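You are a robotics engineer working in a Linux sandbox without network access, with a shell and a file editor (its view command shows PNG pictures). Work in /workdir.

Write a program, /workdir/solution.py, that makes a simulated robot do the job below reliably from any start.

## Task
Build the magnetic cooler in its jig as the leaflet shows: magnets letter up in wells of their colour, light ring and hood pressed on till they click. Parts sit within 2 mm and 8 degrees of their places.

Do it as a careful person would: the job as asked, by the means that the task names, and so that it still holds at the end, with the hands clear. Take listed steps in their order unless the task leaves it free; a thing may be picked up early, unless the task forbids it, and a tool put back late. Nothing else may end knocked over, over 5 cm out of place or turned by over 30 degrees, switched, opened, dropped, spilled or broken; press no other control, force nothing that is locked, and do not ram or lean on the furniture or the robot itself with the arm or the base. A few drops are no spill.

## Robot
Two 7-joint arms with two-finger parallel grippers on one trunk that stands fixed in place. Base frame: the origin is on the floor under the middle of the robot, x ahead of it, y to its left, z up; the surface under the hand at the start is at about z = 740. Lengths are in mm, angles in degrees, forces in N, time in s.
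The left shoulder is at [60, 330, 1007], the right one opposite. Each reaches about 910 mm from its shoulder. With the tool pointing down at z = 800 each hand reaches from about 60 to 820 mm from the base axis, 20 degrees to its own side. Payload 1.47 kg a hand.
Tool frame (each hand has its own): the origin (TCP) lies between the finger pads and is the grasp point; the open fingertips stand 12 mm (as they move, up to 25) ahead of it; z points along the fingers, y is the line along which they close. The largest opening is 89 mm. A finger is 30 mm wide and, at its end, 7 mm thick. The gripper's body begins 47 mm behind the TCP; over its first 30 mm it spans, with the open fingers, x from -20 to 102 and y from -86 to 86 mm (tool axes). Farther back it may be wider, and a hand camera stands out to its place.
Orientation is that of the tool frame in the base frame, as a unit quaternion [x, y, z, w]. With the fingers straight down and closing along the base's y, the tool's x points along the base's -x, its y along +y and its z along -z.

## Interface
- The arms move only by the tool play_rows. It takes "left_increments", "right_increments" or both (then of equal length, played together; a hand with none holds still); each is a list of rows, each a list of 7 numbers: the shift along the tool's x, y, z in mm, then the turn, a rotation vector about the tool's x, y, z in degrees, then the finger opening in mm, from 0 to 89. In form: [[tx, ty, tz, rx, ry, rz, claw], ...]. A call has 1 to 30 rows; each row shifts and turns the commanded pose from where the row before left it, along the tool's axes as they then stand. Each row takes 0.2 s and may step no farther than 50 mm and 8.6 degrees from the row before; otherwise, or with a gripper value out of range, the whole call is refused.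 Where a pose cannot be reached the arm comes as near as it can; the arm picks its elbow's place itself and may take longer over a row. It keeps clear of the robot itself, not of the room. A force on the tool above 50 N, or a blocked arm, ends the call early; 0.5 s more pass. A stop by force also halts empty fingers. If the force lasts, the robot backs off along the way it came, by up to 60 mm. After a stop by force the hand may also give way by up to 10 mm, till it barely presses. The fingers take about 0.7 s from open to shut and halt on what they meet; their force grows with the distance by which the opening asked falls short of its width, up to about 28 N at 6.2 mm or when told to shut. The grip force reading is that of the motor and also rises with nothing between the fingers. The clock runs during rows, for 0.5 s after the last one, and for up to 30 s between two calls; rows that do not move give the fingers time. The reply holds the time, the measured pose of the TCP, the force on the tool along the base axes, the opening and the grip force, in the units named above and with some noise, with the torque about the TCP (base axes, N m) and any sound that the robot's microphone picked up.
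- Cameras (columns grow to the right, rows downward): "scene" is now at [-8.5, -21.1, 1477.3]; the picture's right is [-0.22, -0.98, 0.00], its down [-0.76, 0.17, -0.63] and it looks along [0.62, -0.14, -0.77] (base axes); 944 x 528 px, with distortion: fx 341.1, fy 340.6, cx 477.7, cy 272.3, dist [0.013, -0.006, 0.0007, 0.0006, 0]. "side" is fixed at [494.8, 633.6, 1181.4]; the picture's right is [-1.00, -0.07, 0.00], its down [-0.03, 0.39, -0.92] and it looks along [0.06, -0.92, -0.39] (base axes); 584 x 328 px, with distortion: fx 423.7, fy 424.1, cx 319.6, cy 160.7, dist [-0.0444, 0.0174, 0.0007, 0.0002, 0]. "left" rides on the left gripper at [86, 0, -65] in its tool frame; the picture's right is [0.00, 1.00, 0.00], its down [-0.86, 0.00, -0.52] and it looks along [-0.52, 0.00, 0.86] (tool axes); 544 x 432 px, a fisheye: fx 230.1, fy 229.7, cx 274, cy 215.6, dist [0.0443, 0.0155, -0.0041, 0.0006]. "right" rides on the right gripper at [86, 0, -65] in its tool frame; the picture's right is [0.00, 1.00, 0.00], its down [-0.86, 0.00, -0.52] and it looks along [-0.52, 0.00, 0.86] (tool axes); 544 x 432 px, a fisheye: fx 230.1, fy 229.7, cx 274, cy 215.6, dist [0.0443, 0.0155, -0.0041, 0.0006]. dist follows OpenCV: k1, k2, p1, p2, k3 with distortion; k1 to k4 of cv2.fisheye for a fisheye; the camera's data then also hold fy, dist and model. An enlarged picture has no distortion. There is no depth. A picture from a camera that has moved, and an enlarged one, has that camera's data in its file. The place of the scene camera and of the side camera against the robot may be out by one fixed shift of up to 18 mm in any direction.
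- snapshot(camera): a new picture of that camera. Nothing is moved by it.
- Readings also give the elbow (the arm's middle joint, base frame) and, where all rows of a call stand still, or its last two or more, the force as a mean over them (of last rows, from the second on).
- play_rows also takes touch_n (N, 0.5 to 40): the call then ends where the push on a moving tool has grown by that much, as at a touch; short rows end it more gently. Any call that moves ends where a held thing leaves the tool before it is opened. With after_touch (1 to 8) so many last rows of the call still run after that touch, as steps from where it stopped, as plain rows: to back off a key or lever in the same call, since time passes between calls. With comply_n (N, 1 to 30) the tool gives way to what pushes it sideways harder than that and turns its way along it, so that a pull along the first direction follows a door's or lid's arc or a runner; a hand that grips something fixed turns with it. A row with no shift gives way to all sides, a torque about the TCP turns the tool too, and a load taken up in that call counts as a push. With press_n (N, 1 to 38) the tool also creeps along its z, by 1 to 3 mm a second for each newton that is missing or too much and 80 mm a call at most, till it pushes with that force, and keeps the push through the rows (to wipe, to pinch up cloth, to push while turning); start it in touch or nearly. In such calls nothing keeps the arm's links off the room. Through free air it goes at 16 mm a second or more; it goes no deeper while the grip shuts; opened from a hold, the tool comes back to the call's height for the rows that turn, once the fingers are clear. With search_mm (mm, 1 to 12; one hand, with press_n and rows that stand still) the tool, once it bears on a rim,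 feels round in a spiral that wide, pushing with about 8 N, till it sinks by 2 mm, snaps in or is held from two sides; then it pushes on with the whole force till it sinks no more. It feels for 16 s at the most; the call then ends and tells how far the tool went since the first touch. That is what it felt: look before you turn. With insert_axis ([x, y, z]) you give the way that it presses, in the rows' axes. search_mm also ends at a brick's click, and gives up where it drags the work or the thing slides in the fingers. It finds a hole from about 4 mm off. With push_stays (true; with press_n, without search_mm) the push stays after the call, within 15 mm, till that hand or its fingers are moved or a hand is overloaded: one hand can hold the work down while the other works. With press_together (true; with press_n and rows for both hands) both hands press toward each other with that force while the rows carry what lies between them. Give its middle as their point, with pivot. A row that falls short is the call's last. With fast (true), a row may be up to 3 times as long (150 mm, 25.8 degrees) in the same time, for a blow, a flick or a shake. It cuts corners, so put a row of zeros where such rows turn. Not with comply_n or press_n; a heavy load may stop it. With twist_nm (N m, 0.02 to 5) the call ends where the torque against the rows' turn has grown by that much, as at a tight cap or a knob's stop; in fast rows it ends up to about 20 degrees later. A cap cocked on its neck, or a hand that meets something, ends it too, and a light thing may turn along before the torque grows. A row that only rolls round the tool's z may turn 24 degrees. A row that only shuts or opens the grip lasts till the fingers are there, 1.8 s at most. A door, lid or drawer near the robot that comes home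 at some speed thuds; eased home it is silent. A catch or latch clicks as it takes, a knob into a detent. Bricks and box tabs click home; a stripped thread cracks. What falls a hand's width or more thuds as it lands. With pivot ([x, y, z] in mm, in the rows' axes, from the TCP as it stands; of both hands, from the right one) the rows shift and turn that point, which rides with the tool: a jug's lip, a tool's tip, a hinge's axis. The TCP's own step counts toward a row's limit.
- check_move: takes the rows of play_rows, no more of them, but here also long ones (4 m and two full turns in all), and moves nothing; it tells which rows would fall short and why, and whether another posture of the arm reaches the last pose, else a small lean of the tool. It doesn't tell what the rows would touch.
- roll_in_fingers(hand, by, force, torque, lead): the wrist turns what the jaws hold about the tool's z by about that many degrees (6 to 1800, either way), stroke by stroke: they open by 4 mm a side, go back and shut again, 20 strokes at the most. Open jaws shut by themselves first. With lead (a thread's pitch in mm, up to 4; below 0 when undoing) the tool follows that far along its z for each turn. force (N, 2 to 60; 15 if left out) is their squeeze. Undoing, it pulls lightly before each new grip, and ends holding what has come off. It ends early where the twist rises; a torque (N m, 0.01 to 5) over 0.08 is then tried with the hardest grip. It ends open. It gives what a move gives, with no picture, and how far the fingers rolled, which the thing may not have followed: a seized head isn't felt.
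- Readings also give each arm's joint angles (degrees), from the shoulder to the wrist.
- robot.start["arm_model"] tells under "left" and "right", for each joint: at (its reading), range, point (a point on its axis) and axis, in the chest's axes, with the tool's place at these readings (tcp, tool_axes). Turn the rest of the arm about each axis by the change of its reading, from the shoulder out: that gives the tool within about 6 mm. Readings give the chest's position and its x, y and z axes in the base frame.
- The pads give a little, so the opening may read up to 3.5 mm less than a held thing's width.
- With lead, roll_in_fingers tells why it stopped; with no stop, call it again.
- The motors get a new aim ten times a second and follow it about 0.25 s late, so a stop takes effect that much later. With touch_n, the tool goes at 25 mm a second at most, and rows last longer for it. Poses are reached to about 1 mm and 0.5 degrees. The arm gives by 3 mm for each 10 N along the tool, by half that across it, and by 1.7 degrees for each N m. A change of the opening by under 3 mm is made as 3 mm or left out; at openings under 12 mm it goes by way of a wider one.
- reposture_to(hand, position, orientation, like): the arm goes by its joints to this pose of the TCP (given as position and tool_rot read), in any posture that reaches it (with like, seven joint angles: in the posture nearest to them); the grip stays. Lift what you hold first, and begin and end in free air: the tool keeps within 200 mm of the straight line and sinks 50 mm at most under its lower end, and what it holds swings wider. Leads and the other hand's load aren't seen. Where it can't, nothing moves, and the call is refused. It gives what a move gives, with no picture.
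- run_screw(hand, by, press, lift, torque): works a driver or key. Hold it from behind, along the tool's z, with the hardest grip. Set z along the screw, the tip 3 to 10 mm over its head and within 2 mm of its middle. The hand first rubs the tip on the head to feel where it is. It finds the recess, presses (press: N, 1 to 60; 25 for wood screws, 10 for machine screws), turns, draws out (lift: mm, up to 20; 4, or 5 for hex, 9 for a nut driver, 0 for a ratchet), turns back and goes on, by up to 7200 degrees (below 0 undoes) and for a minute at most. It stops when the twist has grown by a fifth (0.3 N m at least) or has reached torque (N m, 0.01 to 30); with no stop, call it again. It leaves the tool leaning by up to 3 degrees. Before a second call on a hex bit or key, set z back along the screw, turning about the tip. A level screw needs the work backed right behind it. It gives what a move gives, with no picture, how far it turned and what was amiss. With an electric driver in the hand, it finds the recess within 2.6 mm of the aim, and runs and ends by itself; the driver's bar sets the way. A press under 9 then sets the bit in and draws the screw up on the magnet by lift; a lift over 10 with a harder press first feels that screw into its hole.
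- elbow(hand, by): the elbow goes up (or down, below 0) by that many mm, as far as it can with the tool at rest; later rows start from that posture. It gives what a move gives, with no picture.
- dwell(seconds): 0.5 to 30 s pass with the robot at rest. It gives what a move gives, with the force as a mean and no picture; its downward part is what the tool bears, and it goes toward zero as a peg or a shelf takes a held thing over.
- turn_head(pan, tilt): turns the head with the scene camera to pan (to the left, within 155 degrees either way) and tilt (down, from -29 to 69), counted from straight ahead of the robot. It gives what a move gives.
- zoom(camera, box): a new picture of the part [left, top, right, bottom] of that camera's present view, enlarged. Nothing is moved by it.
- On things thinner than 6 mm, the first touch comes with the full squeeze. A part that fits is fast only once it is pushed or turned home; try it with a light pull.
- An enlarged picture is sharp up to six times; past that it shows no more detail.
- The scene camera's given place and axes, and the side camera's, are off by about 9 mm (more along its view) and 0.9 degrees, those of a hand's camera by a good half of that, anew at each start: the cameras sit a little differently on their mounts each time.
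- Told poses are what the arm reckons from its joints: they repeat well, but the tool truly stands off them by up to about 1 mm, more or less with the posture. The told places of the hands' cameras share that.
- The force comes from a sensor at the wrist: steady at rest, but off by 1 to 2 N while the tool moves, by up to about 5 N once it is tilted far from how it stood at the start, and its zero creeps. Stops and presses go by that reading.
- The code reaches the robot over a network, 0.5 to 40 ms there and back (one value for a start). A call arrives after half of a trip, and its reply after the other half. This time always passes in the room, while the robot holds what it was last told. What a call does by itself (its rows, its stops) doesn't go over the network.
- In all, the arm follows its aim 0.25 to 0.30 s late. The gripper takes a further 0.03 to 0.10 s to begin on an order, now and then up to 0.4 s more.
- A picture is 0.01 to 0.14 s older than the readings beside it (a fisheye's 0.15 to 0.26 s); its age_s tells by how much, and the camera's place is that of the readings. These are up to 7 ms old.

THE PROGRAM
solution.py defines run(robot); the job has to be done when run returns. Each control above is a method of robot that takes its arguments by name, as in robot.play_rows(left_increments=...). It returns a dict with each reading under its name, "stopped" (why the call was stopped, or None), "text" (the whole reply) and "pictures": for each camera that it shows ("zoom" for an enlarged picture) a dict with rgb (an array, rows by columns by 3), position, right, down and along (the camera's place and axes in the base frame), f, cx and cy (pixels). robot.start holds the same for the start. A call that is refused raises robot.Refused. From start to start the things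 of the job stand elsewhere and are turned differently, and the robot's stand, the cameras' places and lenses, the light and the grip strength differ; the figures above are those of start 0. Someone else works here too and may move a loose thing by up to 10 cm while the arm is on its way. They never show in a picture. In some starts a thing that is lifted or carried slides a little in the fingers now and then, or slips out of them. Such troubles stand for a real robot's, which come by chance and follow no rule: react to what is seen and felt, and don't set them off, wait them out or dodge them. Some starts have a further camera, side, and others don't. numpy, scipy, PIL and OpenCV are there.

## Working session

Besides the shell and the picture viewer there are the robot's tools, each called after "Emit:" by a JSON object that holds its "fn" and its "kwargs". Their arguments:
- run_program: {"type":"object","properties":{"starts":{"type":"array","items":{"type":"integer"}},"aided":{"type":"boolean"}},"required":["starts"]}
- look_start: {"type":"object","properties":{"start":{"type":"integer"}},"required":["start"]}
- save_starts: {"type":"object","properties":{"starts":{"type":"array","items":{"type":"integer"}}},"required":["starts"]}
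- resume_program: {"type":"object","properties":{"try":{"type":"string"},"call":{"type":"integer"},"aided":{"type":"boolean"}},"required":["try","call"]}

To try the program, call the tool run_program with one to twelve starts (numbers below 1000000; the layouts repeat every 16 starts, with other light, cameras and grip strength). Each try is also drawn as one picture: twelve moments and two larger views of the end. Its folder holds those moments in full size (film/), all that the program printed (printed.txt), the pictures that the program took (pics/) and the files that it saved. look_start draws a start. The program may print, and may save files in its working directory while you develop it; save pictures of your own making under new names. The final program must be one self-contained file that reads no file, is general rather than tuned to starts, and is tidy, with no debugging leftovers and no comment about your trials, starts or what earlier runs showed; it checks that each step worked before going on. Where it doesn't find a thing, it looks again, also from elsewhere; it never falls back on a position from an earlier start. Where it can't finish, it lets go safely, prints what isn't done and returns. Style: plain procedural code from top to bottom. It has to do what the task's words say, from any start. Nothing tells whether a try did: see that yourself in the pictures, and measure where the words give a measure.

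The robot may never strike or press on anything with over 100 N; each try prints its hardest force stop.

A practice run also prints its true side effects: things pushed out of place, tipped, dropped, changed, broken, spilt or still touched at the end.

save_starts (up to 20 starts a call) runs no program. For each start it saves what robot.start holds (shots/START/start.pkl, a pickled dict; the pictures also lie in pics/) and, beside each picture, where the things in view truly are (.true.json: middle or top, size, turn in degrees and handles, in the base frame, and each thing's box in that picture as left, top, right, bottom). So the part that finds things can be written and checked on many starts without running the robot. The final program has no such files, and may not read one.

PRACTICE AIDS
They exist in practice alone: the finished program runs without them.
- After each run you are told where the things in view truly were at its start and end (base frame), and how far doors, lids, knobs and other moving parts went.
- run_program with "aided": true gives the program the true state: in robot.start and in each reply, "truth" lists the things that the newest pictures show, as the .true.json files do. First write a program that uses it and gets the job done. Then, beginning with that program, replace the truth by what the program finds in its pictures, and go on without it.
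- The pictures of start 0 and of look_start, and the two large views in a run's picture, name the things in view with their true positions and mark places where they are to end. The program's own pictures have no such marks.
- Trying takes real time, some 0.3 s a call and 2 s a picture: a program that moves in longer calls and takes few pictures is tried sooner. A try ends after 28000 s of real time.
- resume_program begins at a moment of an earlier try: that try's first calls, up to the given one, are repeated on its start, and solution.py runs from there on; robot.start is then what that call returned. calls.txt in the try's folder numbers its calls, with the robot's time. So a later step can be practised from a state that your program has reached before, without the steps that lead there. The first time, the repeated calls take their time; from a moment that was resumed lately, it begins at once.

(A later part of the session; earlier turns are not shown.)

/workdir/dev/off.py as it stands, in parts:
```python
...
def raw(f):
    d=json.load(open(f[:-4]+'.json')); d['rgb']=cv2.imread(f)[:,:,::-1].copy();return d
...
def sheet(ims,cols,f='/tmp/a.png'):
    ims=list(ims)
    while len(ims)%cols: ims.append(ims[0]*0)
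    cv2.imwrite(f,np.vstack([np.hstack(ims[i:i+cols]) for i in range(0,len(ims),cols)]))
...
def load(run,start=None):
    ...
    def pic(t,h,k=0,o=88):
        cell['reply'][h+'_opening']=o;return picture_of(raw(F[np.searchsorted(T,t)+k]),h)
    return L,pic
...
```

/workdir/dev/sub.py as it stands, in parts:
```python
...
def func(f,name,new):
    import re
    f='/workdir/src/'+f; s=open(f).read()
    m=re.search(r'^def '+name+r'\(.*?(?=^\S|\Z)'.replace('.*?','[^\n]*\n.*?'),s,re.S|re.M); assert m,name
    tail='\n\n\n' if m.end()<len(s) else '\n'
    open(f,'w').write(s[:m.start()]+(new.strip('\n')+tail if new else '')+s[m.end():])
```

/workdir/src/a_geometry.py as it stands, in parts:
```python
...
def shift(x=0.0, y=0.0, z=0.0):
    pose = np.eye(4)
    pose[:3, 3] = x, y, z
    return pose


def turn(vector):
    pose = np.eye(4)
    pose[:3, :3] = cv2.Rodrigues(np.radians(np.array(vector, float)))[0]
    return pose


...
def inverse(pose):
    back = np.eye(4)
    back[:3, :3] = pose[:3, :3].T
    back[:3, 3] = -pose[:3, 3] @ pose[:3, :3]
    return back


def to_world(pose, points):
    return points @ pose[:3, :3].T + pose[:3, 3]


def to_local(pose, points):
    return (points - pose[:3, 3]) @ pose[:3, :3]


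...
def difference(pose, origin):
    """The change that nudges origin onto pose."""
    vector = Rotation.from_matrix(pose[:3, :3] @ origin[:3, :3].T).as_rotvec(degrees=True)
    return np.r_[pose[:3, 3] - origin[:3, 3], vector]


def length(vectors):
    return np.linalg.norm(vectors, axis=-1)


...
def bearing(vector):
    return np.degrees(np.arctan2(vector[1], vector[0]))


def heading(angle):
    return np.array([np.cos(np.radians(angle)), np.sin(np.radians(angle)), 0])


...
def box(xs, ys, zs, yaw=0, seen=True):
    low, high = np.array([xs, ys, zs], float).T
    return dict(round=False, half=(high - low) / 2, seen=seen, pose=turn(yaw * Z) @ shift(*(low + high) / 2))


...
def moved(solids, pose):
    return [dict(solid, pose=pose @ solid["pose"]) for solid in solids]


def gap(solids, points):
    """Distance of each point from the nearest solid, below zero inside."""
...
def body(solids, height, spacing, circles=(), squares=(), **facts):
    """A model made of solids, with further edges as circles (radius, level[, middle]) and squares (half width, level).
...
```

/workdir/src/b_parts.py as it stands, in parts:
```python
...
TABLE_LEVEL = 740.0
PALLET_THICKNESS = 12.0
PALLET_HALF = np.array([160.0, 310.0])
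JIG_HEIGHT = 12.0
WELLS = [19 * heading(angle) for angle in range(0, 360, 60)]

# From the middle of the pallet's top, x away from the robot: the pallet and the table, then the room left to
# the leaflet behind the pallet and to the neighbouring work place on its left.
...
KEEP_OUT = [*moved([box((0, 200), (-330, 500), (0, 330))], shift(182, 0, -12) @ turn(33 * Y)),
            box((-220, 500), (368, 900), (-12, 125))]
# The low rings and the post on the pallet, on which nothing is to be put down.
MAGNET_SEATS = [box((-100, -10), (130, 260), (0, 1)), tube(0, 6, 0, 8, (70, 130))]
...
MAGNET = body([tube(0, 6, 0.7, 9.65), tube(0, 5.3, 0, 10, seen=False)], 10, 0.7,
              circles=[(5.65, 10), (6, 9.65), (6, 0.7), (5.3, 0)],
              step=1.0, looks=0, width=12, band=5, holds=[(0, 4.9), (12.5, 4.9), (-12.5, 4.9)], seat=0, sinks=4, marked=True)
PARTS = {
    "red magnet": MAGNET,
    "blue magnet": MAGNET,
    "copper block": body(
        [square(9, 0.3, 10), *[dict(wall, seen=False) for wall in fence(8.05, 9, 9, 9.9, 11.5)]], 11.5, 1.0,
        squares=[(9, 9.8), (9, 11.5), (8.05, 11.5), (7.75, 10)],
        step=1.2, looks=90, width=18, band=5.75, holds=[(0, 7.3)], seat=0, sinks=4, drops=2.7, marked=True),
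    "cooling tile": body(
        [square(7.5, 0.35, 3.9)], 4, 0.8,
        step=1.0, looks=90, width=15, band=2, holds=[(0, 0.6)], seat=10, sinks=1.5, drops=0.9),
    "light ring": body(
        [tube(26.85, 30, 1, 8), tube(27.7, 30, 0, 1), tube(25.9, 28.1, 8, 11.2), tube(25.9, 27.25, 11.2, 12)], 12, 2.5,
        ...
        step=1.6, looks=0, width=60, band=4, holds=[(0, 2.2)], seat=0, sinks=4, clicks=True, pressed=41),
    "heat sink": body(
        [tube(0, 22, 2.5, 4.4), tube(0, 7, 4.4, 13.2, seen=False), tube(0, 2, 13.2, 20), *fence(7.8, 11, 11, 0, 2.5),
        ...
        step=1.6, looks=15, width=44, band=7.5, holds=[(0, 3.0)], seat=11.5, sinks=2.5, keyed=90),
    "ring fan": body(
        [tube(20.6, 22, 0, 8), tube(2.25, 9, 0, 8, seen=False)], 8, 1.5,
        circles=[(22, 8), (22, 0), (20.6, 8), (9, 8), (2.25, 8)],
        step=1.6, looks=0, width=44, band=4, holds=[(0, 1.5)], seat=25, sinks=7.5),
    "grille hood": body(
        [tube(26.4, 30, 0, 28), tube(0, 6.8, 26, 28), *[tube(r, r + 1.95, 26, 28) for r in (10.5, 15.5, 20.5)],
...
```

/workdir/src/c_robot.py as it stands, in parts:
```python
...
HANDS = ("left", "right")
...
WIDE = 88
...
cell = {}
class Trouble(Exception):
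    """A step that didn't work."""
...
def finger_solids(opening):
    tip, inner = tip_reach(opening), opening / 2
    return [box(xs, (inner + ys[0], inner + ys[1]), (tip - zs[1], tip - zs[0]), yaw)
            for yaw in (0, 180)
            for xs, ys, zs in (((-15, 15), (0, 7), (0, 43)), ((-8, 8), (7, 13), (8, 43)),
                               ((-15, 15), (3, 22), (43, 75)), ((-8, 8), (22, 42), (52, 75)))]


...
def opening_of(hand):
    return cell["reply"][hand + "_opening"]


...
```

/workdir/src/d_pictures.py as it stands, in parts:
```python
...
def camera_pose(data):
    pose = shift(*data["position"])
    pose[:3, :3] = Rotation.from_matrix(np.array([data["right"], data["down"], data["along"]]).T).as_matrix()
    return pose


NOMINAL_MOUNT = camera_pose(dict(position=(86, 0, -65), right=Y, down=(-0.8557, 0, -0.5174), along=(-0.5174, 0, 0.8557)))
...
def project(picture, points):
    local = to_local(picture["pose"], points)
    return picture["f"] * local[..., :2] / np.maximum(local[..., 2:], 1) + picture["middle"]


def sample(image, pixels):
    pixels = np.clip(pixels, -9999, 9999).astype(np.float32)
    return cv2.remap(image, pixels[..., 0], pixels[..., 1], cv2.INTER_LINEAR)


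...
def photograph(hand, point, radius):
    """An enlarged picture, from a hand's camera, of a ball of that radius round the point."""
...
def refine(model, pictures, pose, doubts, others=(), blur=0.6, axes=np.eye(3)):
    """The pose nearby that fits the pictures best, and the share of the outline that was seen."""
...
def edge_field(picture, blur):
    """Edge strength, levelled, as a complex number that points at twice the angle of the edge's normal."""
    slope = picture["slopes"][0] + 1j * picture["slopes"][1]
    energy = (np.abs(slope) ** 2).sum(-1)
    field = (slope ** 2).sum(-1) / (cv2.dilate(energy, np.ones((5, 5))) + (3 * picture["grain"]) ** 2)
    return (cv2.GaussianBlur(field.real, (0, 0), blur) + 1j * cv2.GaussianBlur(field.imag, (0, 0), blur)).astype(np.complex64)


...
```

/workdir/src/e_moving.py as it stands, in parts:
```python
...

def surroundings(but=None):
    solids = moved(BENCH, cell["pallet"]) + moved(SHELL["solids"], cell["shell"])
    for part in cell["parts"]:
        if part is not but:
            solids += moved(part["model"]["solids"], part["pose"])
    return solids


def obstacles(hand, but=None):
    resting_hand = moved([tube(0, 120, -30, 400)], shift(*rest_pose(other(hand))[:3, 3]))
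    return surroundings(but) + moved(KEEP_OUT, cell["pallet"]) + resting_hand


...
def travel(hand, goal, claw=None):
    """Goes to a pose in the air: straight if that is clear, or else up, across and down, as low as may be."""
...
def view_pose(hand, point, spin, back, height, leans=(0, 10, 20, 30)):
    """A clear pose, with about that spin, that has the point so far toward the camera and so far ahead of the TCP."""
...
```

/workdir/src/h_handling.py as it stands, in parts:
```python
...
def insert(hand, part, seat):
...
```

View /tmp/a.png

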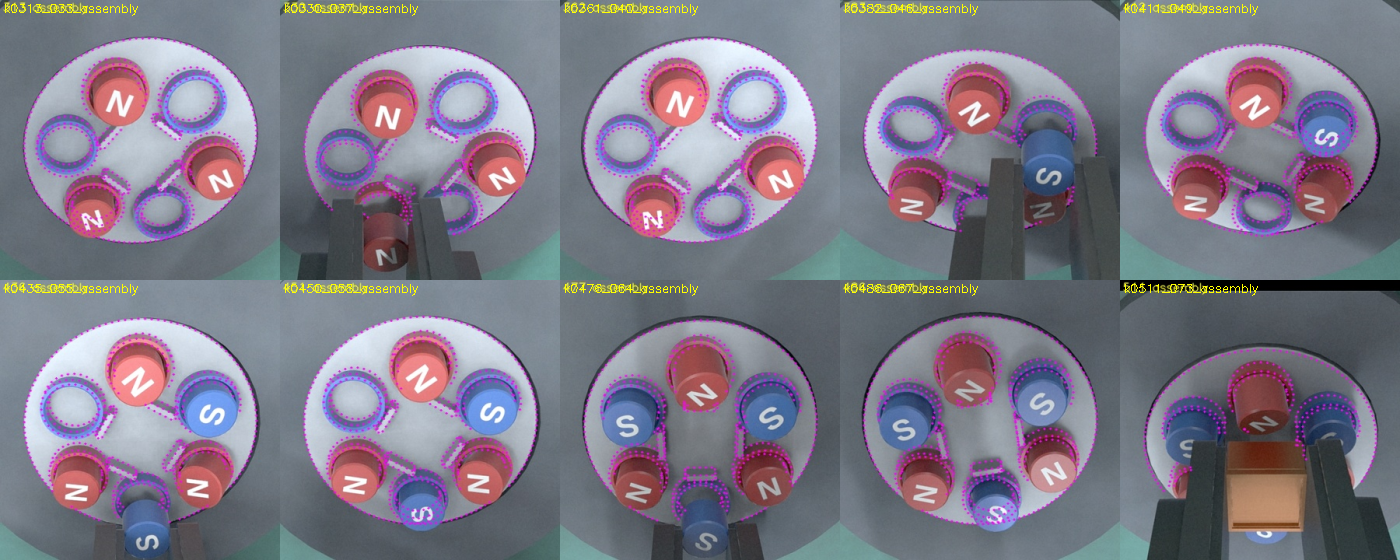

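```bash
cd /workdir; cat runs/019*/log.txt | grep " inspect" | awk '{print $5,$6,$7,$8}' | sed 's/\].*//; s/\[//' | sort | awk '{a[$1]=a[$1]" "$2($3?"/"$3:"")} END{for(k in a)print k,a[k]}'
cat > src/f_finding.py <<'E'


# ---------------------------------------------------------------- finding things

def top_view(pictures, frame, xs, ys):
    """The pictures laid onto the xy plane of a frame, and the place of each pixel in that frame."""
    places = np.stack(np.broadcast_arrays(xs[:, None], ys, 0.0), -1)
    view = np.zeros(places.shape, np.float32)
    nearest = np.full(places.shape[:2], np.inf)
    for picture in pictures:
        pixels = project(picture, to_world(frame, places))
        size = np.array(picture["rgb"].shape[1::-1]) - 1
        outward = np.abs(pixels / size - 0.5).max(-1)
        view[outward < nearest] = sample(picture["rgb"], pixels.clip(0, size))[outward < nearest]
        nearest = np.minimum(nearest, outward)
    return view, places


def tinge(rgb, hue):
    """How strong a hue is in each pixel. Red lies at 0, blue at 120, green at 210 and yellow at 280."""
    level = np.log(rgb + 10)
    red, blue = level[..., 0] - level[..., 1], level[..., 2] - level[..., 1]
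    cos, sin = heading(hue)[:2].tolist()
    return red * cos + blue * sin - np.abs(blue * cos - red * sin)


def disc(diameter):
    return cv2.getStructuringElement(cv2.MORPH_ELLIPSE, (int(diameter) | 1,) * 2)


def opened(image, diameter):
    """The image without what is bright and narrower than the diameter."""
    return cv2.morphologyEx(image, cv2.MORPH_OPEN, disc(diameter))


def roundness(view, inner, outer):
    """How far the edges between two radii run round each pixel; below zero if they run outward from it."""
    field = edge_field(edges_in(np.log(view + 10) * 100), 0.5)
    offsets = np.add.outer(1j * np.arange(-outer, outer + 1), np.arange(-outer, outer + 1))
    band = (np.abs(offsets) >= inner) & (np.abs(offsets) <= outer)
    kernel = band * np.exp(2j * np.angle(offsets)) / band.sum()
    return cv2.filter2D(field.real, -1, kernel.real) + cv2.filter2D(field.imag, -1, kernel.imag)


def likeness(view):
    """How much each place in a top view, at two pixels to the millimetre, looks like the middle of each part."""
    small = cv2.GaussianBlur(view, (0, 0), 2)[::2, ::2]
    light = np.log(small.min(-1) + 10)

    def blob(image, least, most):
        image = opened(cv2.morphologyEx(image, cv2.MORPH_CLOSE, disc(least / 2)), least)
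        return cv2.GaussianBlur(image - opened(image, most), (0, 0), least / 2)

    def coloured(name, least, most):
        return blob(np.maximum(tinge(small, PARTS[name]["hue"]), 0), least, most)

    rim, face = roundness(view, 48, 64)[::2, ::2], roundness(view, 14, 42)[::2, ::2]
    dark = cv2.blur(np.median(light) - light, (40, 40))
    plain = opened(light, 11)
    return {"ring fan": 2 * coloured("ring fan", 24, 61),
            "grille hood": 2 * np.minimum(face + 0.3 * dark, dark),
            "heat sink": -2 * face,
            "light ring": 2 * rim,
            "red magnet": 2 * coloured("red magnet", 7, 25),
            "blue magnet": 3 * coloured("blue magnet", 7, 25),
            "copper block": 3 * coloured("copper block", 13, 35),
            "cooling tile": 2 * cv2.GaussianBlur(plain - opened(plain, 25), (0, 0), 4)}
E
python3 - <<'E'
import sys;sys.path.insert(0,'dev');from sub import *
func('d_pictures.py','picture_of','''
def edges_in(rgb):
    """An image with its colour gradients and their noise."""
    smooth = cv2.GaussianBlur(rgb, (0, 0), 1.1)
    slopes = [cv2.Sobel(smooth, cv2.CV_32F, 1 - axis, axis, scale=1 / 8) for axis in (0, 1)]
    return dict(rgb=rgb, slopes=slopes, grain=max(np.median(np.hypot(length(slopes[0]), length(slopes[1]))[::3, ::3]), 0.3))


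def picture_of(data, hand=None):
    """A picture with its camera's pose and what stands in front of the lens."""
    picture = dict(edges_in(np.asarray(data["rgb"], np.float32)), f=data["f"], middle=np.array([data["cx"], data["cy"]]),
                   pose=camera_pose(data), fingers=[])
    if hand:
        tool = picture["pose"] @ inverse(NOMINAL_MOUNT)
        solids = finger_solids(opening_of(hand)) + [box((-20, 22), (-70, 70), (-80, -44))]
        picture.update(tool=tool, pose=tool @ cell["mount"][hand], fingers=moved(solids, tool))
    return picture
''')
sub('b_parts.py','''    "red magnet": MAGNET,
    "blue magnet": MAGNET,''','''    "red magnet": dict(MAGNET, hue=0),
    "blue magnet": dict(MAGNET, hue=120),''')
sub('b_parts.py','drops=2.7, marked=True','drops=2.7, marked=True, hue=312')
sub('b_parts.py','seat=25, sinks=7.5','seat=25, sinks=7.5, hue=283')
E
cat > dev/s2.py <<'E'
exec(open('off.py').read())
def dataset(d):
    log,tr=pickle.load(open(d+'/log.pkl','rb'));fs=iter(sorted(glob.glob(d+'/pics/*zoom.png')))
    return [(t,h,P,None if t=='touch' else next(fs)) for t,h,P in log],tr
ims=[]
for d in sorted(glob.glob('../runs/009_*')):
    log,tr=dataset(d);cell['mount']=pickle.load(open(d+'/mount.pkl','rb'))
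    L=[l for l in log if l[0]=='survey'];C=np.mean([l[2] for l in L],0);C[2]=760
    for h,s in zip(HANDS,(1,-1)):
        t0=time.time();view,places=top_view([picture_of(raw(l[3]),h) for l in L if l[1]==h],shift(*C),np.arange(-220,220,.5),s*180+np.arange(-210,210,.5))
        S=likeness(view);places=places[::2,::2]+C;print(d[-3:],h,round(time.time()-t0,1))
        for n,m in S.items():
            m=m*(length(places-C-[40,0,0])>40);o=''
            for k in range(5):
                i=np.unravel_index(m.argmax(),m.shape);p=places[i];e=min([length((t['centre']-p)[:2]) for t in tr if t['name'].split()[-1]==n.split()[-1]]+[99])
                o+=f" {m[i]:.2f}"+(f"[{e:.0f}]" if e<18 else f"x{(p-C)[:2].astype(int)}");m=m*(length(places-p)>PARTS[n]['width'])
                if e>18: break
            print('  ',n,o)
        ims.append(cv2.resize(view.astype(np.uint8)[::-1,::-1,::-1],None,fx=.45,fy=.45,interpolation=cv2.INTER_AREA))
sheet(ims,4)
E
cd dev; rm -f /tmp/a.png; python3 s2.py | tr -s ' ' | tr '\n' ';' | sed 's/;\([rt][t0-9]\)/\n\1/g'
```

```text
fan  0.94 0.96 0.97 0.97
sink  0.67 0.68 0.73 0.73
block  0.64 0.65 0.67 0.69 0.72 0.73
ring  0.61/0.61 0.61/0.61 0.61/0.61 0.66 0.67 0.68 0.7 0.71 0.74
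magnet  0.08 0.08 0.08/0.05 0.1 0.1 0.44/0.44 0.71 0.75 0.75 0.77 0.78 0.78 0.78 0.78 0.79 0.79 0.79 0.79 0.8 0.8 0.8 0.81 0.81 0.81 0.81 0.82 0.82 0.82 0.82 0.82 0.83 0.83 0.84 0.84 0.85 0.85 0.85 0.86 0.86 0.87 0.9
tile  0.8 0.87 0.88 0.88 0.89 0.9 0.9 0.9 0.93 0.93 0.93
hood  0.23/0.16 0.23/0.18 0.74 0.78 0.78 0.78 0.79 0.79 0.79 0.79 0.79 0.8 0.8 0.83
rt0 left 1.9; ring fan 1.56[1] 0.08x[150 -30]; grille hood 0.72x[-220 159]; heat sink 0.23x[126 355]; light ring 0.68[0] 0.26x[102 384]; red magnet 0.44[3] 0.43[1] 0.07[9] 0.06x[ 62 320]; blue magnet 0.88[5] 0.42[2] 0.41[1] 0.23x[79 13]; copper block 0.44[6] 0.14x[146 4]; cooling tile 1.82[0] 1.80x[219 141]
rt0 right 1.7; ring fan 1.75[17] 0.46x[136 -15]; grille hood 0.89[14] 0.79x[-217 3]; heat sink 0.60[2] 0.27x[-186 -135]; light ring 0.39x[-167 -110]; red magnet 0.17[0] 0.01[12] 0.01[12] 0.01[12] 0.01[12]; blue magnet 0.86[2] 0.44[0] 0.33x[68 29]; copper block 0.23x[144 29]; cooling tile 1.67x[-185 -107]
t15 left 1.7; ring fan 0.76[1] 0.02x[-25 179]; grille hood 0.82x[-220 135]; heat sink 0.25x[125 355]; light ring 0.64[1] 0.29x[102 386]; red magnet 0.72[4] 0.53[2] 0.17[8] 0.14x[170 -1]; blue magnet 0.50[0] 0.45[1] 0.34[1] 0.19x[80 13]; copper block 0.50[6] 0.14x[ 15 146]; cooling tile 2.32x[219 -14]
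t15 right 1.6; ring fan 0.00x[-220 -390]; grille hood 0.78x[-216 -3]; heat sink 0.22x[-94 -81]; light ring 0.62x[ -69 -105]; red magnet 0.47[4] 0.38[1] 0.23x[165 -7]; blue magnet 0.37x[-182 -90]; copper block 0.47[6] 0.04x[156 8]; cooling tile 2.07x[-75 -99]
rt2 left 1.7; ring fan 0.00x[-220 -30]; grille hood 0.85x[-219 78]; heat sink 0.23x[124 354]; light ring 0.24x[100 384]; red magnet 0.55[2] 0.25[2] 0.21[10] 0.05[11] 0.03[11]; blue magnet 0.66[3] 0.58[4] 0.47[1] 0.30x[78 15]; copper block 0.44[1] 0.05x[ 64 185]; cooling tile 2.13x[219 236]
rt2 right 1.7; ring fan 0.77[2] 0.05x[219 -80]; grille hood 0.89x[-220 -45]; heat sink 0.60[2] 0.25x[ 39 -303]; light ring 0.65[1] 0.48x[ 67 -293]; red magnet 0.41[1] 0.37[1] 0.06[11] 0.03[13] 0.03[13]; blue magnet 0.36x[11 29]; copper block 0.63x[219 -80]; cooling tile 2.15x[ 66 -296]
rt9 left 1.5; ring fan 0.61[13] 0.07x[-220 139]; grille hood 0.64x[-208 82]; heat sink 0.23x[125 356]; light ring 0.68[1] 0.25x[-216 84]; red magnet 0.56[3] 0.43[4] 0.41[2] 0.09[9] 0.08[9]; blue magnet 1.10[6] 0.50[12] 0.13x[79 9]; copper block 1.08x[-50 -30]; cooling tile 1.69[1] 1.26x[219 -30]
rt9 right 1.6; ring fan 0.72[0] 0.02x[-21 -77]; grille hood 0.71x[-214 -81]; heat sink 0.32[0] 0.23x[ 107 -188]; light ring 0.61x[ 77 -195]; red magnet 0.53[2] 0.09[10] 0.03[14] 0.02[11] 0.02x[ 210 -199]; blue magnet 0.55[1] 0.38[9] 0.32x[ 165 -274]; copper block 0.51x[ 219 -213]; cooling tile 2.15x[ 79 -192];
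```

View /tmp/a.png

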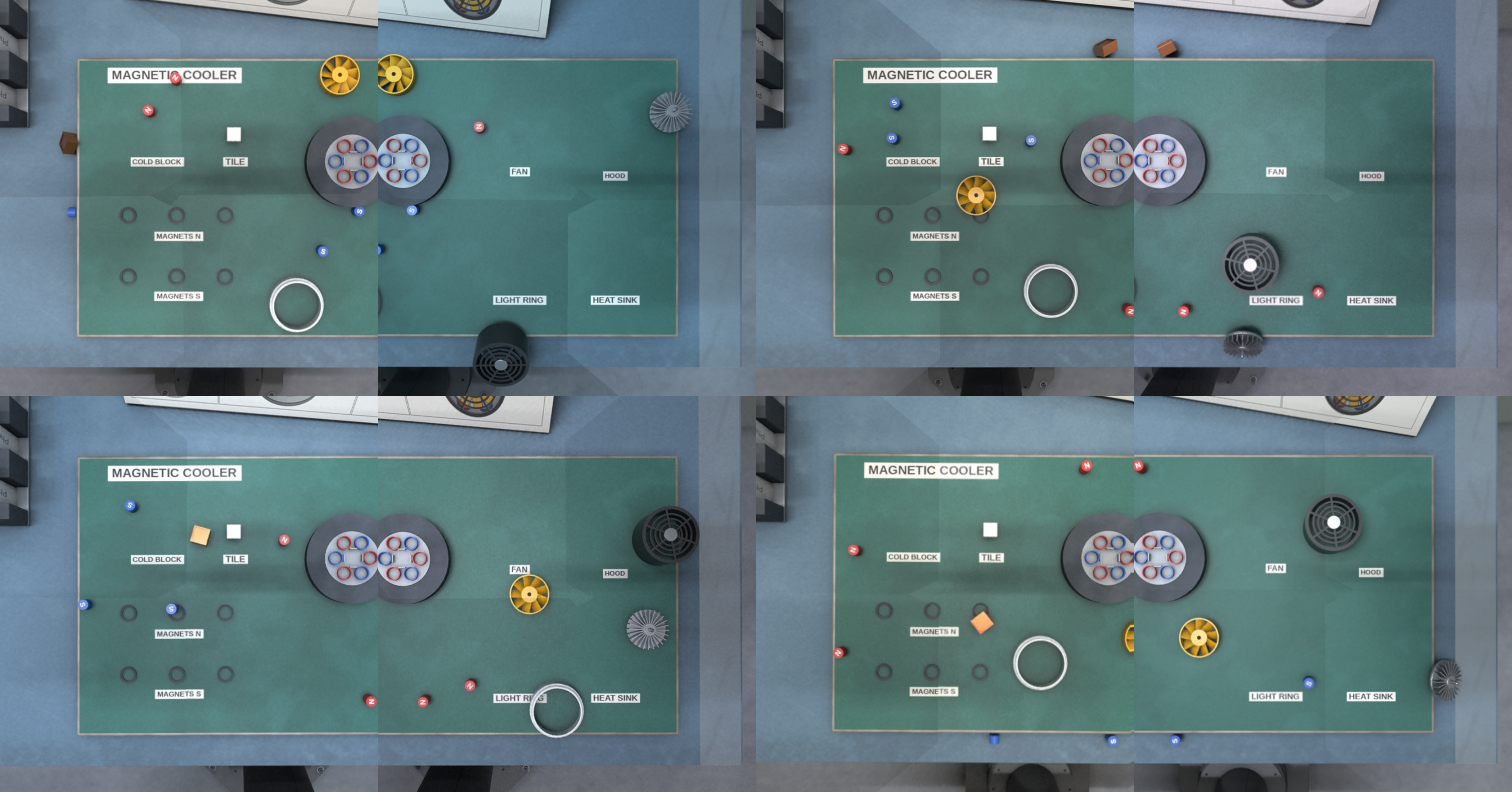

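```bash
cd /workdir; python3 - <<'E'
import sys;sys.path.insert(0,'dev');from sub import *
s=open('src/b_parts.py').read()
a=s.index('# From the middle of the pallet');b=s.index('# The low rings')
s=s[:a]+'''# From the middle of the pallet's top, x away from the robot.
PALLET = body([box((-160, 160), (-310, 310), (-PALLET_THICKNESS, -0.1)), box((-158, 158), (-308, 308), (-1, 0))], 0, 8.0)
BENCH = [*PALLET["solids"], box((-900, 900), (-900, 900), (-99, -PALLET_THICKNESS))]
NEXT_WORK_PLACE = box((-220, 500), (368, 900), (-PALLET_THICKNESS, 125))
SHELL_PLACE = shift(40, 0, JIG_HEIGHT) @ turn(-90 * Z)
'''+s[b:]
s=s.replace('PALLET_HALF = np.array([160.0, 310.0])\n','')
open('src/b_parts.py','w').write(s)
sub('e_moving.py','moved(KEEP_OUT, cell["pallet"])','moved([NEXT_WORK_PLACE, cell["leaflet"]], cell["pallet"])')
func('f_finding.py','roundness','''
def find_pallet():
    """Finds the green pallet with the head's camera, and tells the picture that shows it."""
    lens = cell["lens"]["scene"]
    middle, size = np.array([lens["cx"], lens["cy"]]), np.array(np.shape(lens["rgb"])[1::-1])
    corners = np.clip(middle + lens["f"] * np.array([[-0.9, -0.6], [0.9, 0.5]]), 0, size)
    for pan, tilt in ((0, 50), (-25, 50), (25, 50), (0, 62), (0, 38)):
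        cell["robot"].turn_head(pan=pan, tilt=tilt)
        time.sleep(0.25)
        picture = picture_of(cell["robot"].zoom(camera="scene", box=corners.astype(int).ravel().tolist())["pictures"]["zoom"])
        guesses = []
        for yaw in range(-44, 45, 4):
            frame = shift(z=TABLE_LEVEL + PALLET_THICKNESS) @ turn(yaw * Z)
            view, places = top_view([picture], frame, np.arange(0, 1100, 5), np.arange(-900, 900, 5))
            green = np.log(view + 10) @ [-1, 2, -1]
            contrast = cv2.blur(green, (125, 65)) - cv2.blur(green, (135, 75))
            guesses.append((contrast.max(), frame @ shift(*places.reshape(-1, 3)[contrast.argmax()])))
        contrast, pose = max(guesses, key=lambda guess: guess[0])
        cell["pallet"], seen = refine(PALLET, [picture], pose, (20, 20, 0.01, 0.001, 0.001, 5), blur=8)
        note('pallet', contrast, seen, cell['pallet'][:3, 3], bearing(cell['pallet'][:3, 0]))  #dev
        if contrast > 0.05:
            return picture
    raise Trouble("the pallet can't be found")


def find_leaflet(picture):
    """The room that the leaflet takes, in the pallet's frame: it leans back from a line behind the pallet."""
    frame = cell["pallet"] @ shift(z=-PALLET_THICKNESS)
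    view, places = top_view([picture], frame, np.arange(176, 420, 2), np.arange(-400, 400, 2))
    light = view.min(-1).astype(np.uint8)
    white = opened(cv2.threshold(light, 0, 1, cv2.THRESH_OTSU)[1], 5) > 0
    feet = places[white.argmax(0), np.arange(white.shape[1])][white.any(0)]
    lines = []
    for yaw in range(-25, 26):
        local = to_local(turn(yaw * Z), feet)
        lines += [(local[np.abs(local[:, 0] - depth) < 3], yaw) for depth in local[::10, 0]]
    line, yaw = max(lines, key=lambda entry: len(entry[0]), default=([], 0))
    if len(line) < 60:
        line, yaw = np.array([[190, 0, 0]]), 0
    # It may go on behind something else at either end, up to its whole width.
    first, last = np.percentile(line[:, 1], [3, 97])
    sheet = box((0, 200), (min(first - 15, last - 420), max(last + 15, first + 420)), (0, 330))
    return moved([sheet], turn(yaw * Z) @ shift(line[:, 0].mean() - 8, 0, -PALLET_THICKNESS) @ turn(33 * Y))[0]


def roundness(field, inner, outer):
    """How far the edges between two radii run round each pixel; below zero if they run outward from it."""
    offsets = np.add.outer(1j * np.arange(-outer, outer + 1), np.arange(-outer, outer + 1))
    band = (np.abs(offsets) >= inner) & (np.abs(offsets) <= outer)
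    kernel = band * np.exp(2j * np.angle(offsets)) / band.sum()
    return cv2.filter2D(field.real, -1, kernel.real) + cv2.filter2D(field.imag, -1, kernel.imag)
''')
E
cat > dev/s3.py <<'E'
exec(open('off.py').read())
class R:
    def turn_head(s,**k): pass
    def zoom(s,**k): return {'pictures':{'zoom':d}}
cell['robot']=R();ims=[]
def note(*a): global o;o=f"{a[1]:.3f} {a[2]:.2f} {(a[3]-P)[:2].round()} {a[4]:.1f}"
for s in range(16):
    d=raw(f'/workdir/shots/{s}/pics/000_scene.png');T=json.load(open(f'/workdir/shots/{s}/pics/000_scene.true.json'))['things']
    P=np.array([t for t in T if t['name']=='cooler pallet'][0]['centre']);cell['lens']={'scene':d}
    p=find_pallet();l=find_leaflet(p);print(s,o,end=' | ')
    v,pl=top_view([p],cell['pallet']@shift(z=-12),np.arange(340,120,-2.6),np.arange(470,-470,-2.6))
    g=gap([l],pl-12*Z);v[(g>.1)&(g<3)]=255,0,0;ims.append(v[:,:,::-1].astype(np.uint8))
sheet(ims,4)
E
cd dev; rm -f /tmp/a.png; python3 s3.py
```

```text
0 0.067 0.57 [5. 0.] 0.3 | 1 0.064 0.66 [ -7. -11.] -0.1 | 2 0.060 0.47 [-5.  0.] 0.1 | 3 0.064 0.73 [-3. 11.] 0.0 | 4 0.064 0.63 [5. 8.] 0.2 | 5 0.067 0.61 [-9. -5.] 0.6 | 6 0.062 0.56 [20. 13.] 0.5 | 7 0.059 0.59 [19.  5.] -0.2 | 8 0.062 0.45 [-7.  6.] -0.9 | 9 0.063 0.68 [ 18. -10.] -0.2 | 10 0.065 0.71 [-1.  9.] 0.6 | 11 0.061 0.57 [0. 3.] -0.0 | 12 0.063 0.49 [ -8. -12.] -0.4 | 13 0.065 0.55 [-5. -4.] 0.3 | 14 0.061 0.47 [2. 8.] 1.1 | 15 0.062 0.56 [29. 11.] -0.1 | 
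```

View /tmp/a.png

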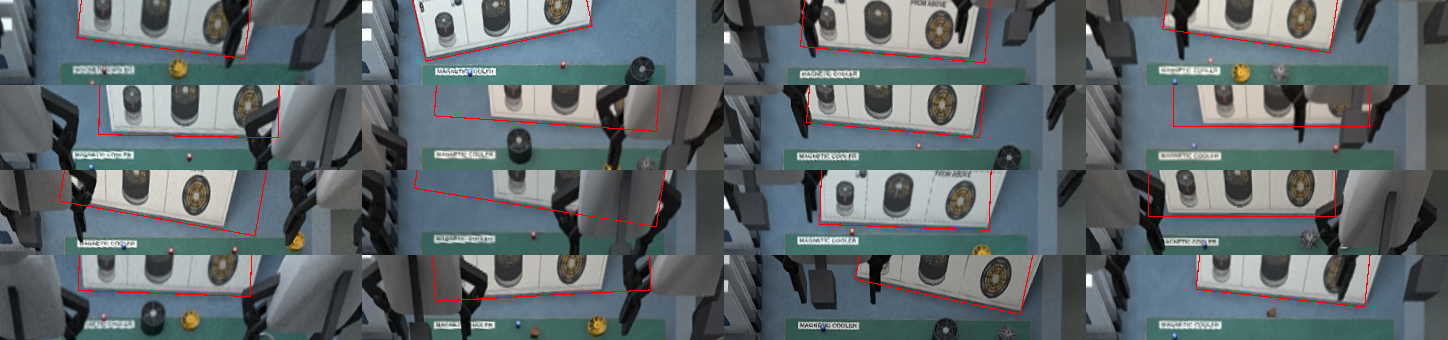

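```bash
cd /workdir; python3 - <<'E'
import sys;sys.path.insert(0,'dev');from sub import *
sub('f_finding.py','if contrast > 0.05:','if contrast > 0.035:')
func('f_finding.py','likeness','''
def likeness(view):
    """How much each square millimetre of a top view, of twice that fineness, looks like the middle of each part."""
    small = cv2.GaussianBlur(view, (0, 0), 2)[::2, ::2]
    light = np.log(small.min(-1) + 10)
    field = edge_field(edges_in(np.log(view + 10) * 100), 0.5)
    rim, face = roundness(field, 48, 64)[::2, ::2], roundness(field, 14, 42)[::2, ::2]
    busy = cv2.GaussianBlur(opened(cv2.blur(np.abs(field)[::2, ::2], (5, 5)), 25), (0, 0), 9)
    dark = cv2.blur(np.clip(np.median(light) - light, 0, 0.5), (45, 45))

    def blob(image, least, most):
        image = opened(image, least)
        return cv2.GaussianBlur(image - opened(image, most), (0, 0), least / 2)

    def coloured(name, least, most):
        strength = np.maximum(tinge(small, PARTS[name]["hue"]), 0)
        return blob(cv2.morphologyEx(strength, cv2.MORPH_CLOSE, disc(5)), least, most)

    return {"ring fan": coloured("ring fan", 24, 61),
            "grille hood": busy + face + dark / 2,
            "light ring": rim,
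            "heat sink": busy - face,
            "red magnet": coloured("red magnet", 7, 25),
            "blue magnet": coloured("blue magnet", 7, 25),
            "copper block": coloured("copper block", 13, 35),
            "cooling tile": blob(light, 11, 25)}


def overview(wander):
    """Pictures of each half of the pallet, taken from high above by the hand on that side."""
    views = {}
    for hand, side in sorted(zip(HANDS, (1, -1)), key=lambda pair: pair[0] != cell["working"]):
        point = to_world(cell["pallet"], [0, side * 215, 0] + cell["dice"].uniform(-wander, wander, 3) * (X + Y))
        travel(hand, view_pose(hand, point, (side * 90 - bearing(point - cell["shoulder"][hand])) % 360, 0, 275), WIDE)
        views[hand] = [photograph(hand, to_world(cell["pallet"], np.array([x, side * y, 0])), 120)
                       for x in (-105, 105) for y in (60, 275)]
    return views


def survey(views):
    """Notes where the pallet and the loose parts are."""
    for hand, picture in [(hand, picture) for hand in HANDS for picture in views[hand]]:
        picture["pose"] = picture["tool"] @ cell["mount"][hand]
    cell["pallet"], _ = refine(PALLET, views["left"] + views["right"], cell["pallet"], (20, 20, 0.001, 0.001, 0.001, 2), blur=14)
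    frame, halves = cell["pallet"] @ shift(z=8), []
    for hand, side in zip(HANDS, (1, -1)):
        view, places = top_view(views[hand], frame, np.arange(-230, 230, 0.5), side * 170 + np.arange(-230, 230, 0.5))
        places = places[::2, ::2]
        weight = (side * places[..., 1] > -12) * np.clip(2 - gap(PALLET["solids"], places) / 30, 0.3, 1)
        weight *= gap([NEXT_WORK_PLACE, cell["leaflet"]], places - PALLET_THICKNESS * Z) > 8
        places = to_world(frame, places)
        weight *= 1 - 0.6 * (length(places - cell["shell"][:3, 3]) < 46)
        halves.append((likeness(view), weight, places, views[hand][0]["pose"][:3, 3]))
    cell["parts"] = [part for part in cell["parts"] if part["fitted"]]
    taken = [(part["pose"][:3, 3], part["model"]["width"]) for part in cell["parts"]]
    for name in halves[0][0]:
        model = PARTS[name]
        for _ in range(model.get("count", 1) - len(parts_named(name))):
            peaks = []
            for scores, weight, places, eye in halves:
                score = scores[name] * weight
                for point, width in taken:
                    score *= 1 - 0.9 * (length((places - point)[..., :2]) < (width + model["width"]) / 2)
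                for point in cell["misses"][name]:
                    score *= 1 - 0.5 * (length((places - point)[..., :2]) < model["width"] / 2 + 12)
                peaks.append((score.max(), places.reshape(-1, 3)[score.argmax()], eye))
            _, point, eye = max(peaks, key=lambda peak: peak[0])
            taken.append((point, model["width"]))
            beside = gap(PALLET["solids"], to_local(frame, point)) > 2
            top = cell["pallet"][2, 3] - beside * PALLET_THICKNESS + model["height"]
            point = eye + (point - eye) * (eye[2] - top) / (eye[2] - point[2])
            cell["parts"].append(dict(name=name, model=model, pose=shift(*point - model["height"] / 2 * Z), fitted=False))
            found(name, _, point, halves, taken)  #dev
''')
sub('b_parts.py','dict(MAGNET, hue=0)','dict(MAGNET, hue=0, count=3)')
sub('b_parts.py','dict(MAGNET, hue=120)','dict(MAGNET, hue=120, count=3)')
sub('e_moving.py','def surroundings(','''def parts_named(name):
    return [part for part in cell["parts"] if part["name"] == name]


def surroundings(''')
E
cat > dev/s2.py <<'E'
exec(open('off.py').read())
def dataset(d):
    log,tr=pickle.load(open(d+'/log.pkl','rb'));fs=iter(sorted(glob.glob(d+'/pics/*zoom.png')))
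    return [(t,h,P,None if t=='touch' else next(fs)) for t,h,P in log],tr
def found(n,s,p,halves,taken):
    e=min([length((t['centre']-p)[:2]) for t in tr if t['name'].split()[-1]==n.split()[-1]]+[99]);print(f"{n.split()[-1][:3]} {s:.2f}[{e:.0f}]",end='')
    if len(parts_named(n))==PARTS[n].get('count',1):
        print('/%.2f'%max((sc[n]*w*np.all([length((pl-q)[...,:2])>(wd+PARTS[n]['width'])/2 for q,wd in taken],0)).max() for sc,w,pl,_ in halves),end='')
    print(end=' ')
for d in sorted(glob.glob('../runs/009_*')):
    log,tr=dataset(d);cell['mount']=pickle.load(open(d+'/mount.pkl','rb'))
    L=[l for l in log if l[0]=='survey'];C=np.mean([l[2] for l in L],0);C[2]=752
    cell.update(pallet=shift(*C),parts=[],misses={n:[] for n in PARTS});cell['shell']=cell['pallet']@SHELL_PLACE
    cell['leaflet']=find_leaflet(picture_of(raw(f'/workdir/shots/{d.split("start")[1]}/pics/000_scene.png')))
    cell['pallet']=shift(*C+[27,12,0])@turn(Z)
    t0=time.time();survey({h:[picture_of(raw(l[3]),h) for l in L if l[1]==h] for h in HANDS});print('\n  ',d[-3:],difference(cell['pallet'],shift(*C)),time.time()-t0)
E
cd dev; python3 s2.py
```

```text
fan 0.63[2]/0.02 hoo 0.65[7]/0.39 rin 0.34[2]/0.12 sin 0.46[6]/0.18 mag 0.32[2] mag 0.27[2] mag 0.15[0]/0.03 mag 0.29[1] mag 0.23[1] mag 0.20[1]/0.08 blo 0.15[1]/0.02 til 0.71[1]/0.57 
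   rt0 [ 0.87 -1.36 -0.   -0.   -0.   -0.15] 7.62223744392395
fan 0.31[1]/0.01 hoo 0.54[2]/0.50 rin 0.32[3]/0.12 sin 0.26[29]/0.18 mag 0.38[2] mag 0.30[3] mag 0.28[1]/0.12 mag 0.26[0] mag 0.21[1] mag 0.18[1]/0.12 blo 0.16[1]/0.07 til 0.67[3]/0.50 
   t15 [-0.49 -1.29 -0.   -0.   -0.   -0.01] 7.21699070930481
fan 0.34[2]/0.01 hoo 0.64[1]/0.33 rin 0.32[1]/0.11 sin 0.45[4]/0.15 mag 0.32[1] mag 0.28[1] mag 0.21[2]/0.04 mag 0.32[3] mag 0.24[3] mag 0.21[2]/0.08 blo 0.15[1]/0.02 til 0.66[1]/0.48 
   rt2 [-3.24 -2.3  -0.   -0.    0.    0.08] 5.7137885093688965
fan 0.31[1]/0.02 hoo 0.59[1]/0.44 rin 0.34[1]/0.12 sin 0.33[1]/0.17 mag 0.32[3] mag 0.29[2] mag 0.25[3]/0.05 mag 0.36[2] mag 0.24[1] mag 0.19[3]/0.18 blo 0.32[0]/0.04 til 0.66[2]/0.65 
   rt9 [ 0.44  0.28 -0.    0.    0.   -0.16] 6.057507276535034
```

```bash
cd /workdir/dev; rm -f /tmp/a.png; cat > s4.py <<'E'
exec(open('s2.py').read().split('for d in sorted')[0])
ims=[]
for s in(15,9):
    d=f'../runs/009_start{s}';log,tr=dataset(d);cell['mount']=pickle.load(open(d+'/mount.pkl','rb'))
    L=[l for l in log if l[0]=='survey'];C=np.mean([l[2] for l in L],0);C[2]=760
    view,pl=top_view([picture_of(raw(l[3]),'right') for l in L if l[1]=='right'],shift(*C),np.arange(-230,130,.5),np.arange(-360,0,.5))
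    field = edge_field(edges_in(np.log(view + 10) * 100), 0.5);S=likeness(view)
    ims+=[view[::-2,::-2,::-1].astype(np.uint8)]+[cv2.applyColorMap(np.clip(m[::-1,::-1]*255/k,0,255).astype(np.uint8),cv2.COLORMAP_VIRIDIS) for m,k in((np.abs(field)[::2,::2],.8),(S['heat sink'],.4),(S['grille hood'],.6))]
sheet(ims,4)
E
python3 s4.py
```

```text
(no output)
```

View /tmp/a.png

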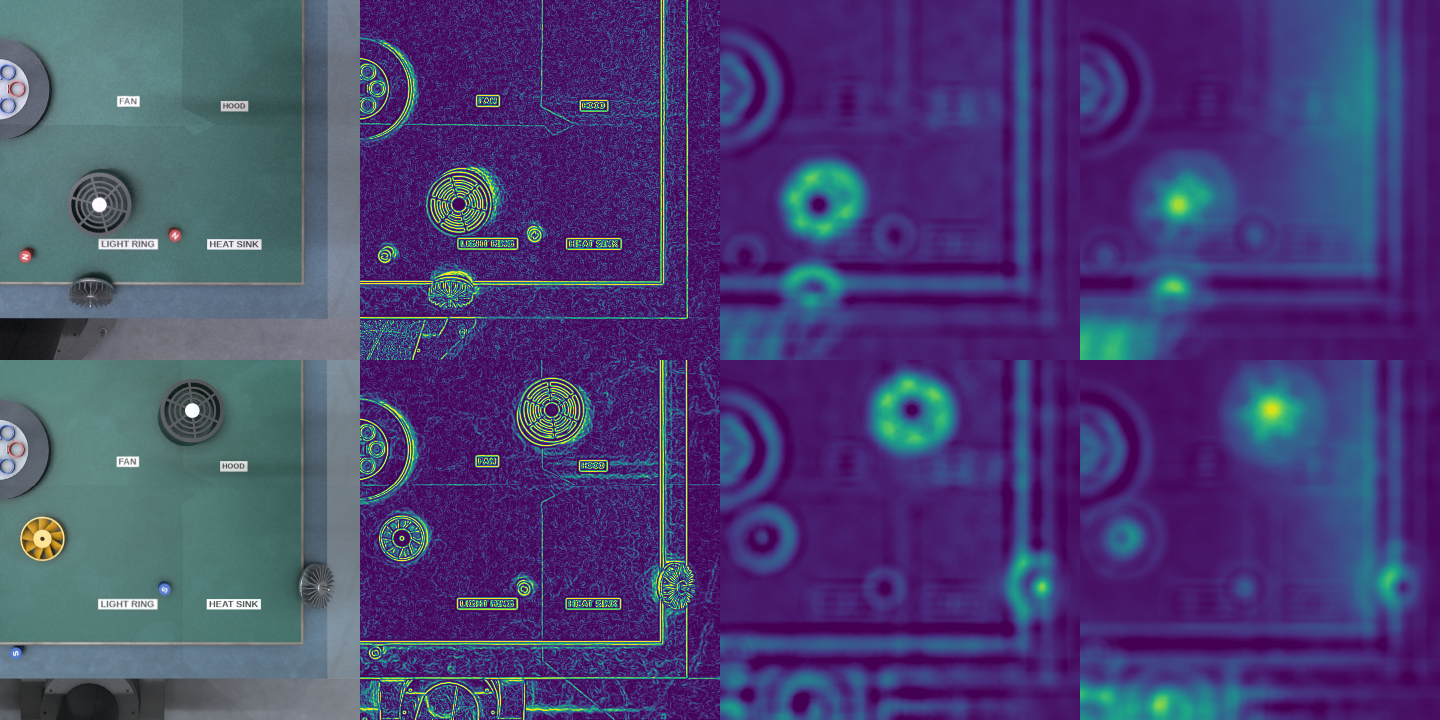

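```bash
cd /workdir; python3 - <<'E'
import sys;sys.path.insert(0,'dev');from sub import *
func('f_finding.py','likeness','''
def likeness(view):
    """How much each square millimetre of a top view, of twice that fineness, looks like the middle of each part."""
    def soft(image, blur):
        return cv2.GaussianBlur(image, (0, 0), blur)

    def blob(image, least, most):
        image = opened(cv2.morphologyEx(image, cv2.MORPH_CLOSE, disc(5)), least)
        return soft(image - opened(image, most), least / 2)

    def coloured(name, least, most):
        return blob(np.maximum(tinge(small, PARTS[name]["hue"]), 0), least, most)

    small = soft(view, 2)[::2, ::2]
    level = np.log(small + 10)
    field = edge_field(edges_in(np.log(view + 10) * 100), 0.5)
    rim, face = roundness(field, 48, 64)[::2, ::2], roundness(field, 14, 42)[::2, ::2]
    # The green pallet and the blue table both lack red.
    red = level[..., 0] - level.max(-1)
    grey = np.clip(4 * (red - np.median(red)), 0, 1)
    unprinted = cv2.dilate(cv2.erode(np.log(soft(view, 0.8).min(-1) + 10), disc(19)), disc(19))[::2, ::2]
    return {"ring fan": coloured("ring fan", 24, 61),
            "grille hood": blob(grey, 47, 85) + face,
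            "light ring": rim,
            "heat sink": blob(grey, 21, 61) * soft(np.abs(field)[::2, ::2], 8) + np.maximum(-face, 0) / 3,
            "red magnet": coloured("red magnet", 7, 25),
            "blue magnet": coloured("blue magnet", 7, 25),
            "copper block": coloured("copper block", 13, 35),
            "cooling tile": blob(unprinted, 11, 25)}
''')
sub('f_finding.py','''    cell["pallet"], _ = refine(PALLET, views["left"] + views["right"], cell["pallet"], (20, 20, 0.001, 0.001, 0.001, 2), blur=14)
''','')
sub('f_finding.py','Notes where the pallet and the loose parts are.','Notes where the loose parts are.')
sub('f_finding.py','cv2.dilate(cv2.erode(np.log(soft(view, 0.8).min(-1) + 10), disc(19)), disc(19))','opened(np.log(soft(view, 0.8).min(-1) + 10), 19)')
sub('dev/s2.py',"    cell['pallet']=shift(*C+[27,12,0])@turn(Z)\n","")
E
cd dev; python3 s2.py
```

```text
fan 0.63[2]/0.02 hoo 0.41[99]/0.39 rin 0.34[2]/0.20 sin 0.31[6]/0.10 mag 0.35[1] mag 0.32[2] mag 0.15[1]/0.03 mag 0.30[6] mag 0.25[1] mag 0.20[1]/0.09 blo 0.15[2]/0.02 til 0.89[99]/0.69 
   rt0 [0. 0. 0. 0. 0. 0.] 7.497726917266846
fan 0.32[1]/0.01 hoo 0.68[1]/0.34 rin 0.32[2]/0.12 sin 0.19[14]/0.09 mag 0.34[1] mag 0.30[2] mag 0.28[1]/0.12 mag 0.28[1] mag 0.23[1] mag 0.16[1]/0.10 blo 0.17[1]/0.07 til 0.66[2]/0.27 
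   t15 [0. 0. 0. 0. 0. 0.] 7.5988850593566895
fan 0.34[2]/0.01 hoo 0.57[1]/0.39 rin 0.32[1]/0.10 sin 0.33[5]/0.08 mag 0.28[1] mag 0.27[1] mag 0.20[2]/0.03 mag 0.32[3] mag 0.23[4] mag 0.22[2]/0.08 blo 0.15[2]/0.02 til 0.65[0]/0.27 
   rt2 [0. 0. 0. 0. 0. 0.] 7.582966089248657
fan 0.31[0]/0.03 hoo 0.71[2]/0.35 rin 0.34[2]/0.12 sin 0.16[21]/0.09 mag 0.35[3] mag 0.28[2] mag 0.26[3]/0.05 mag 0.36[2] mag 0.22[1] mag 0.19[4]/0.19 blo 0.32[1]/0.04 til 0.66[2]/0.39 
   rt9 [0. 0. 0. 0. 0. 0.] 7.6451780796051025
```

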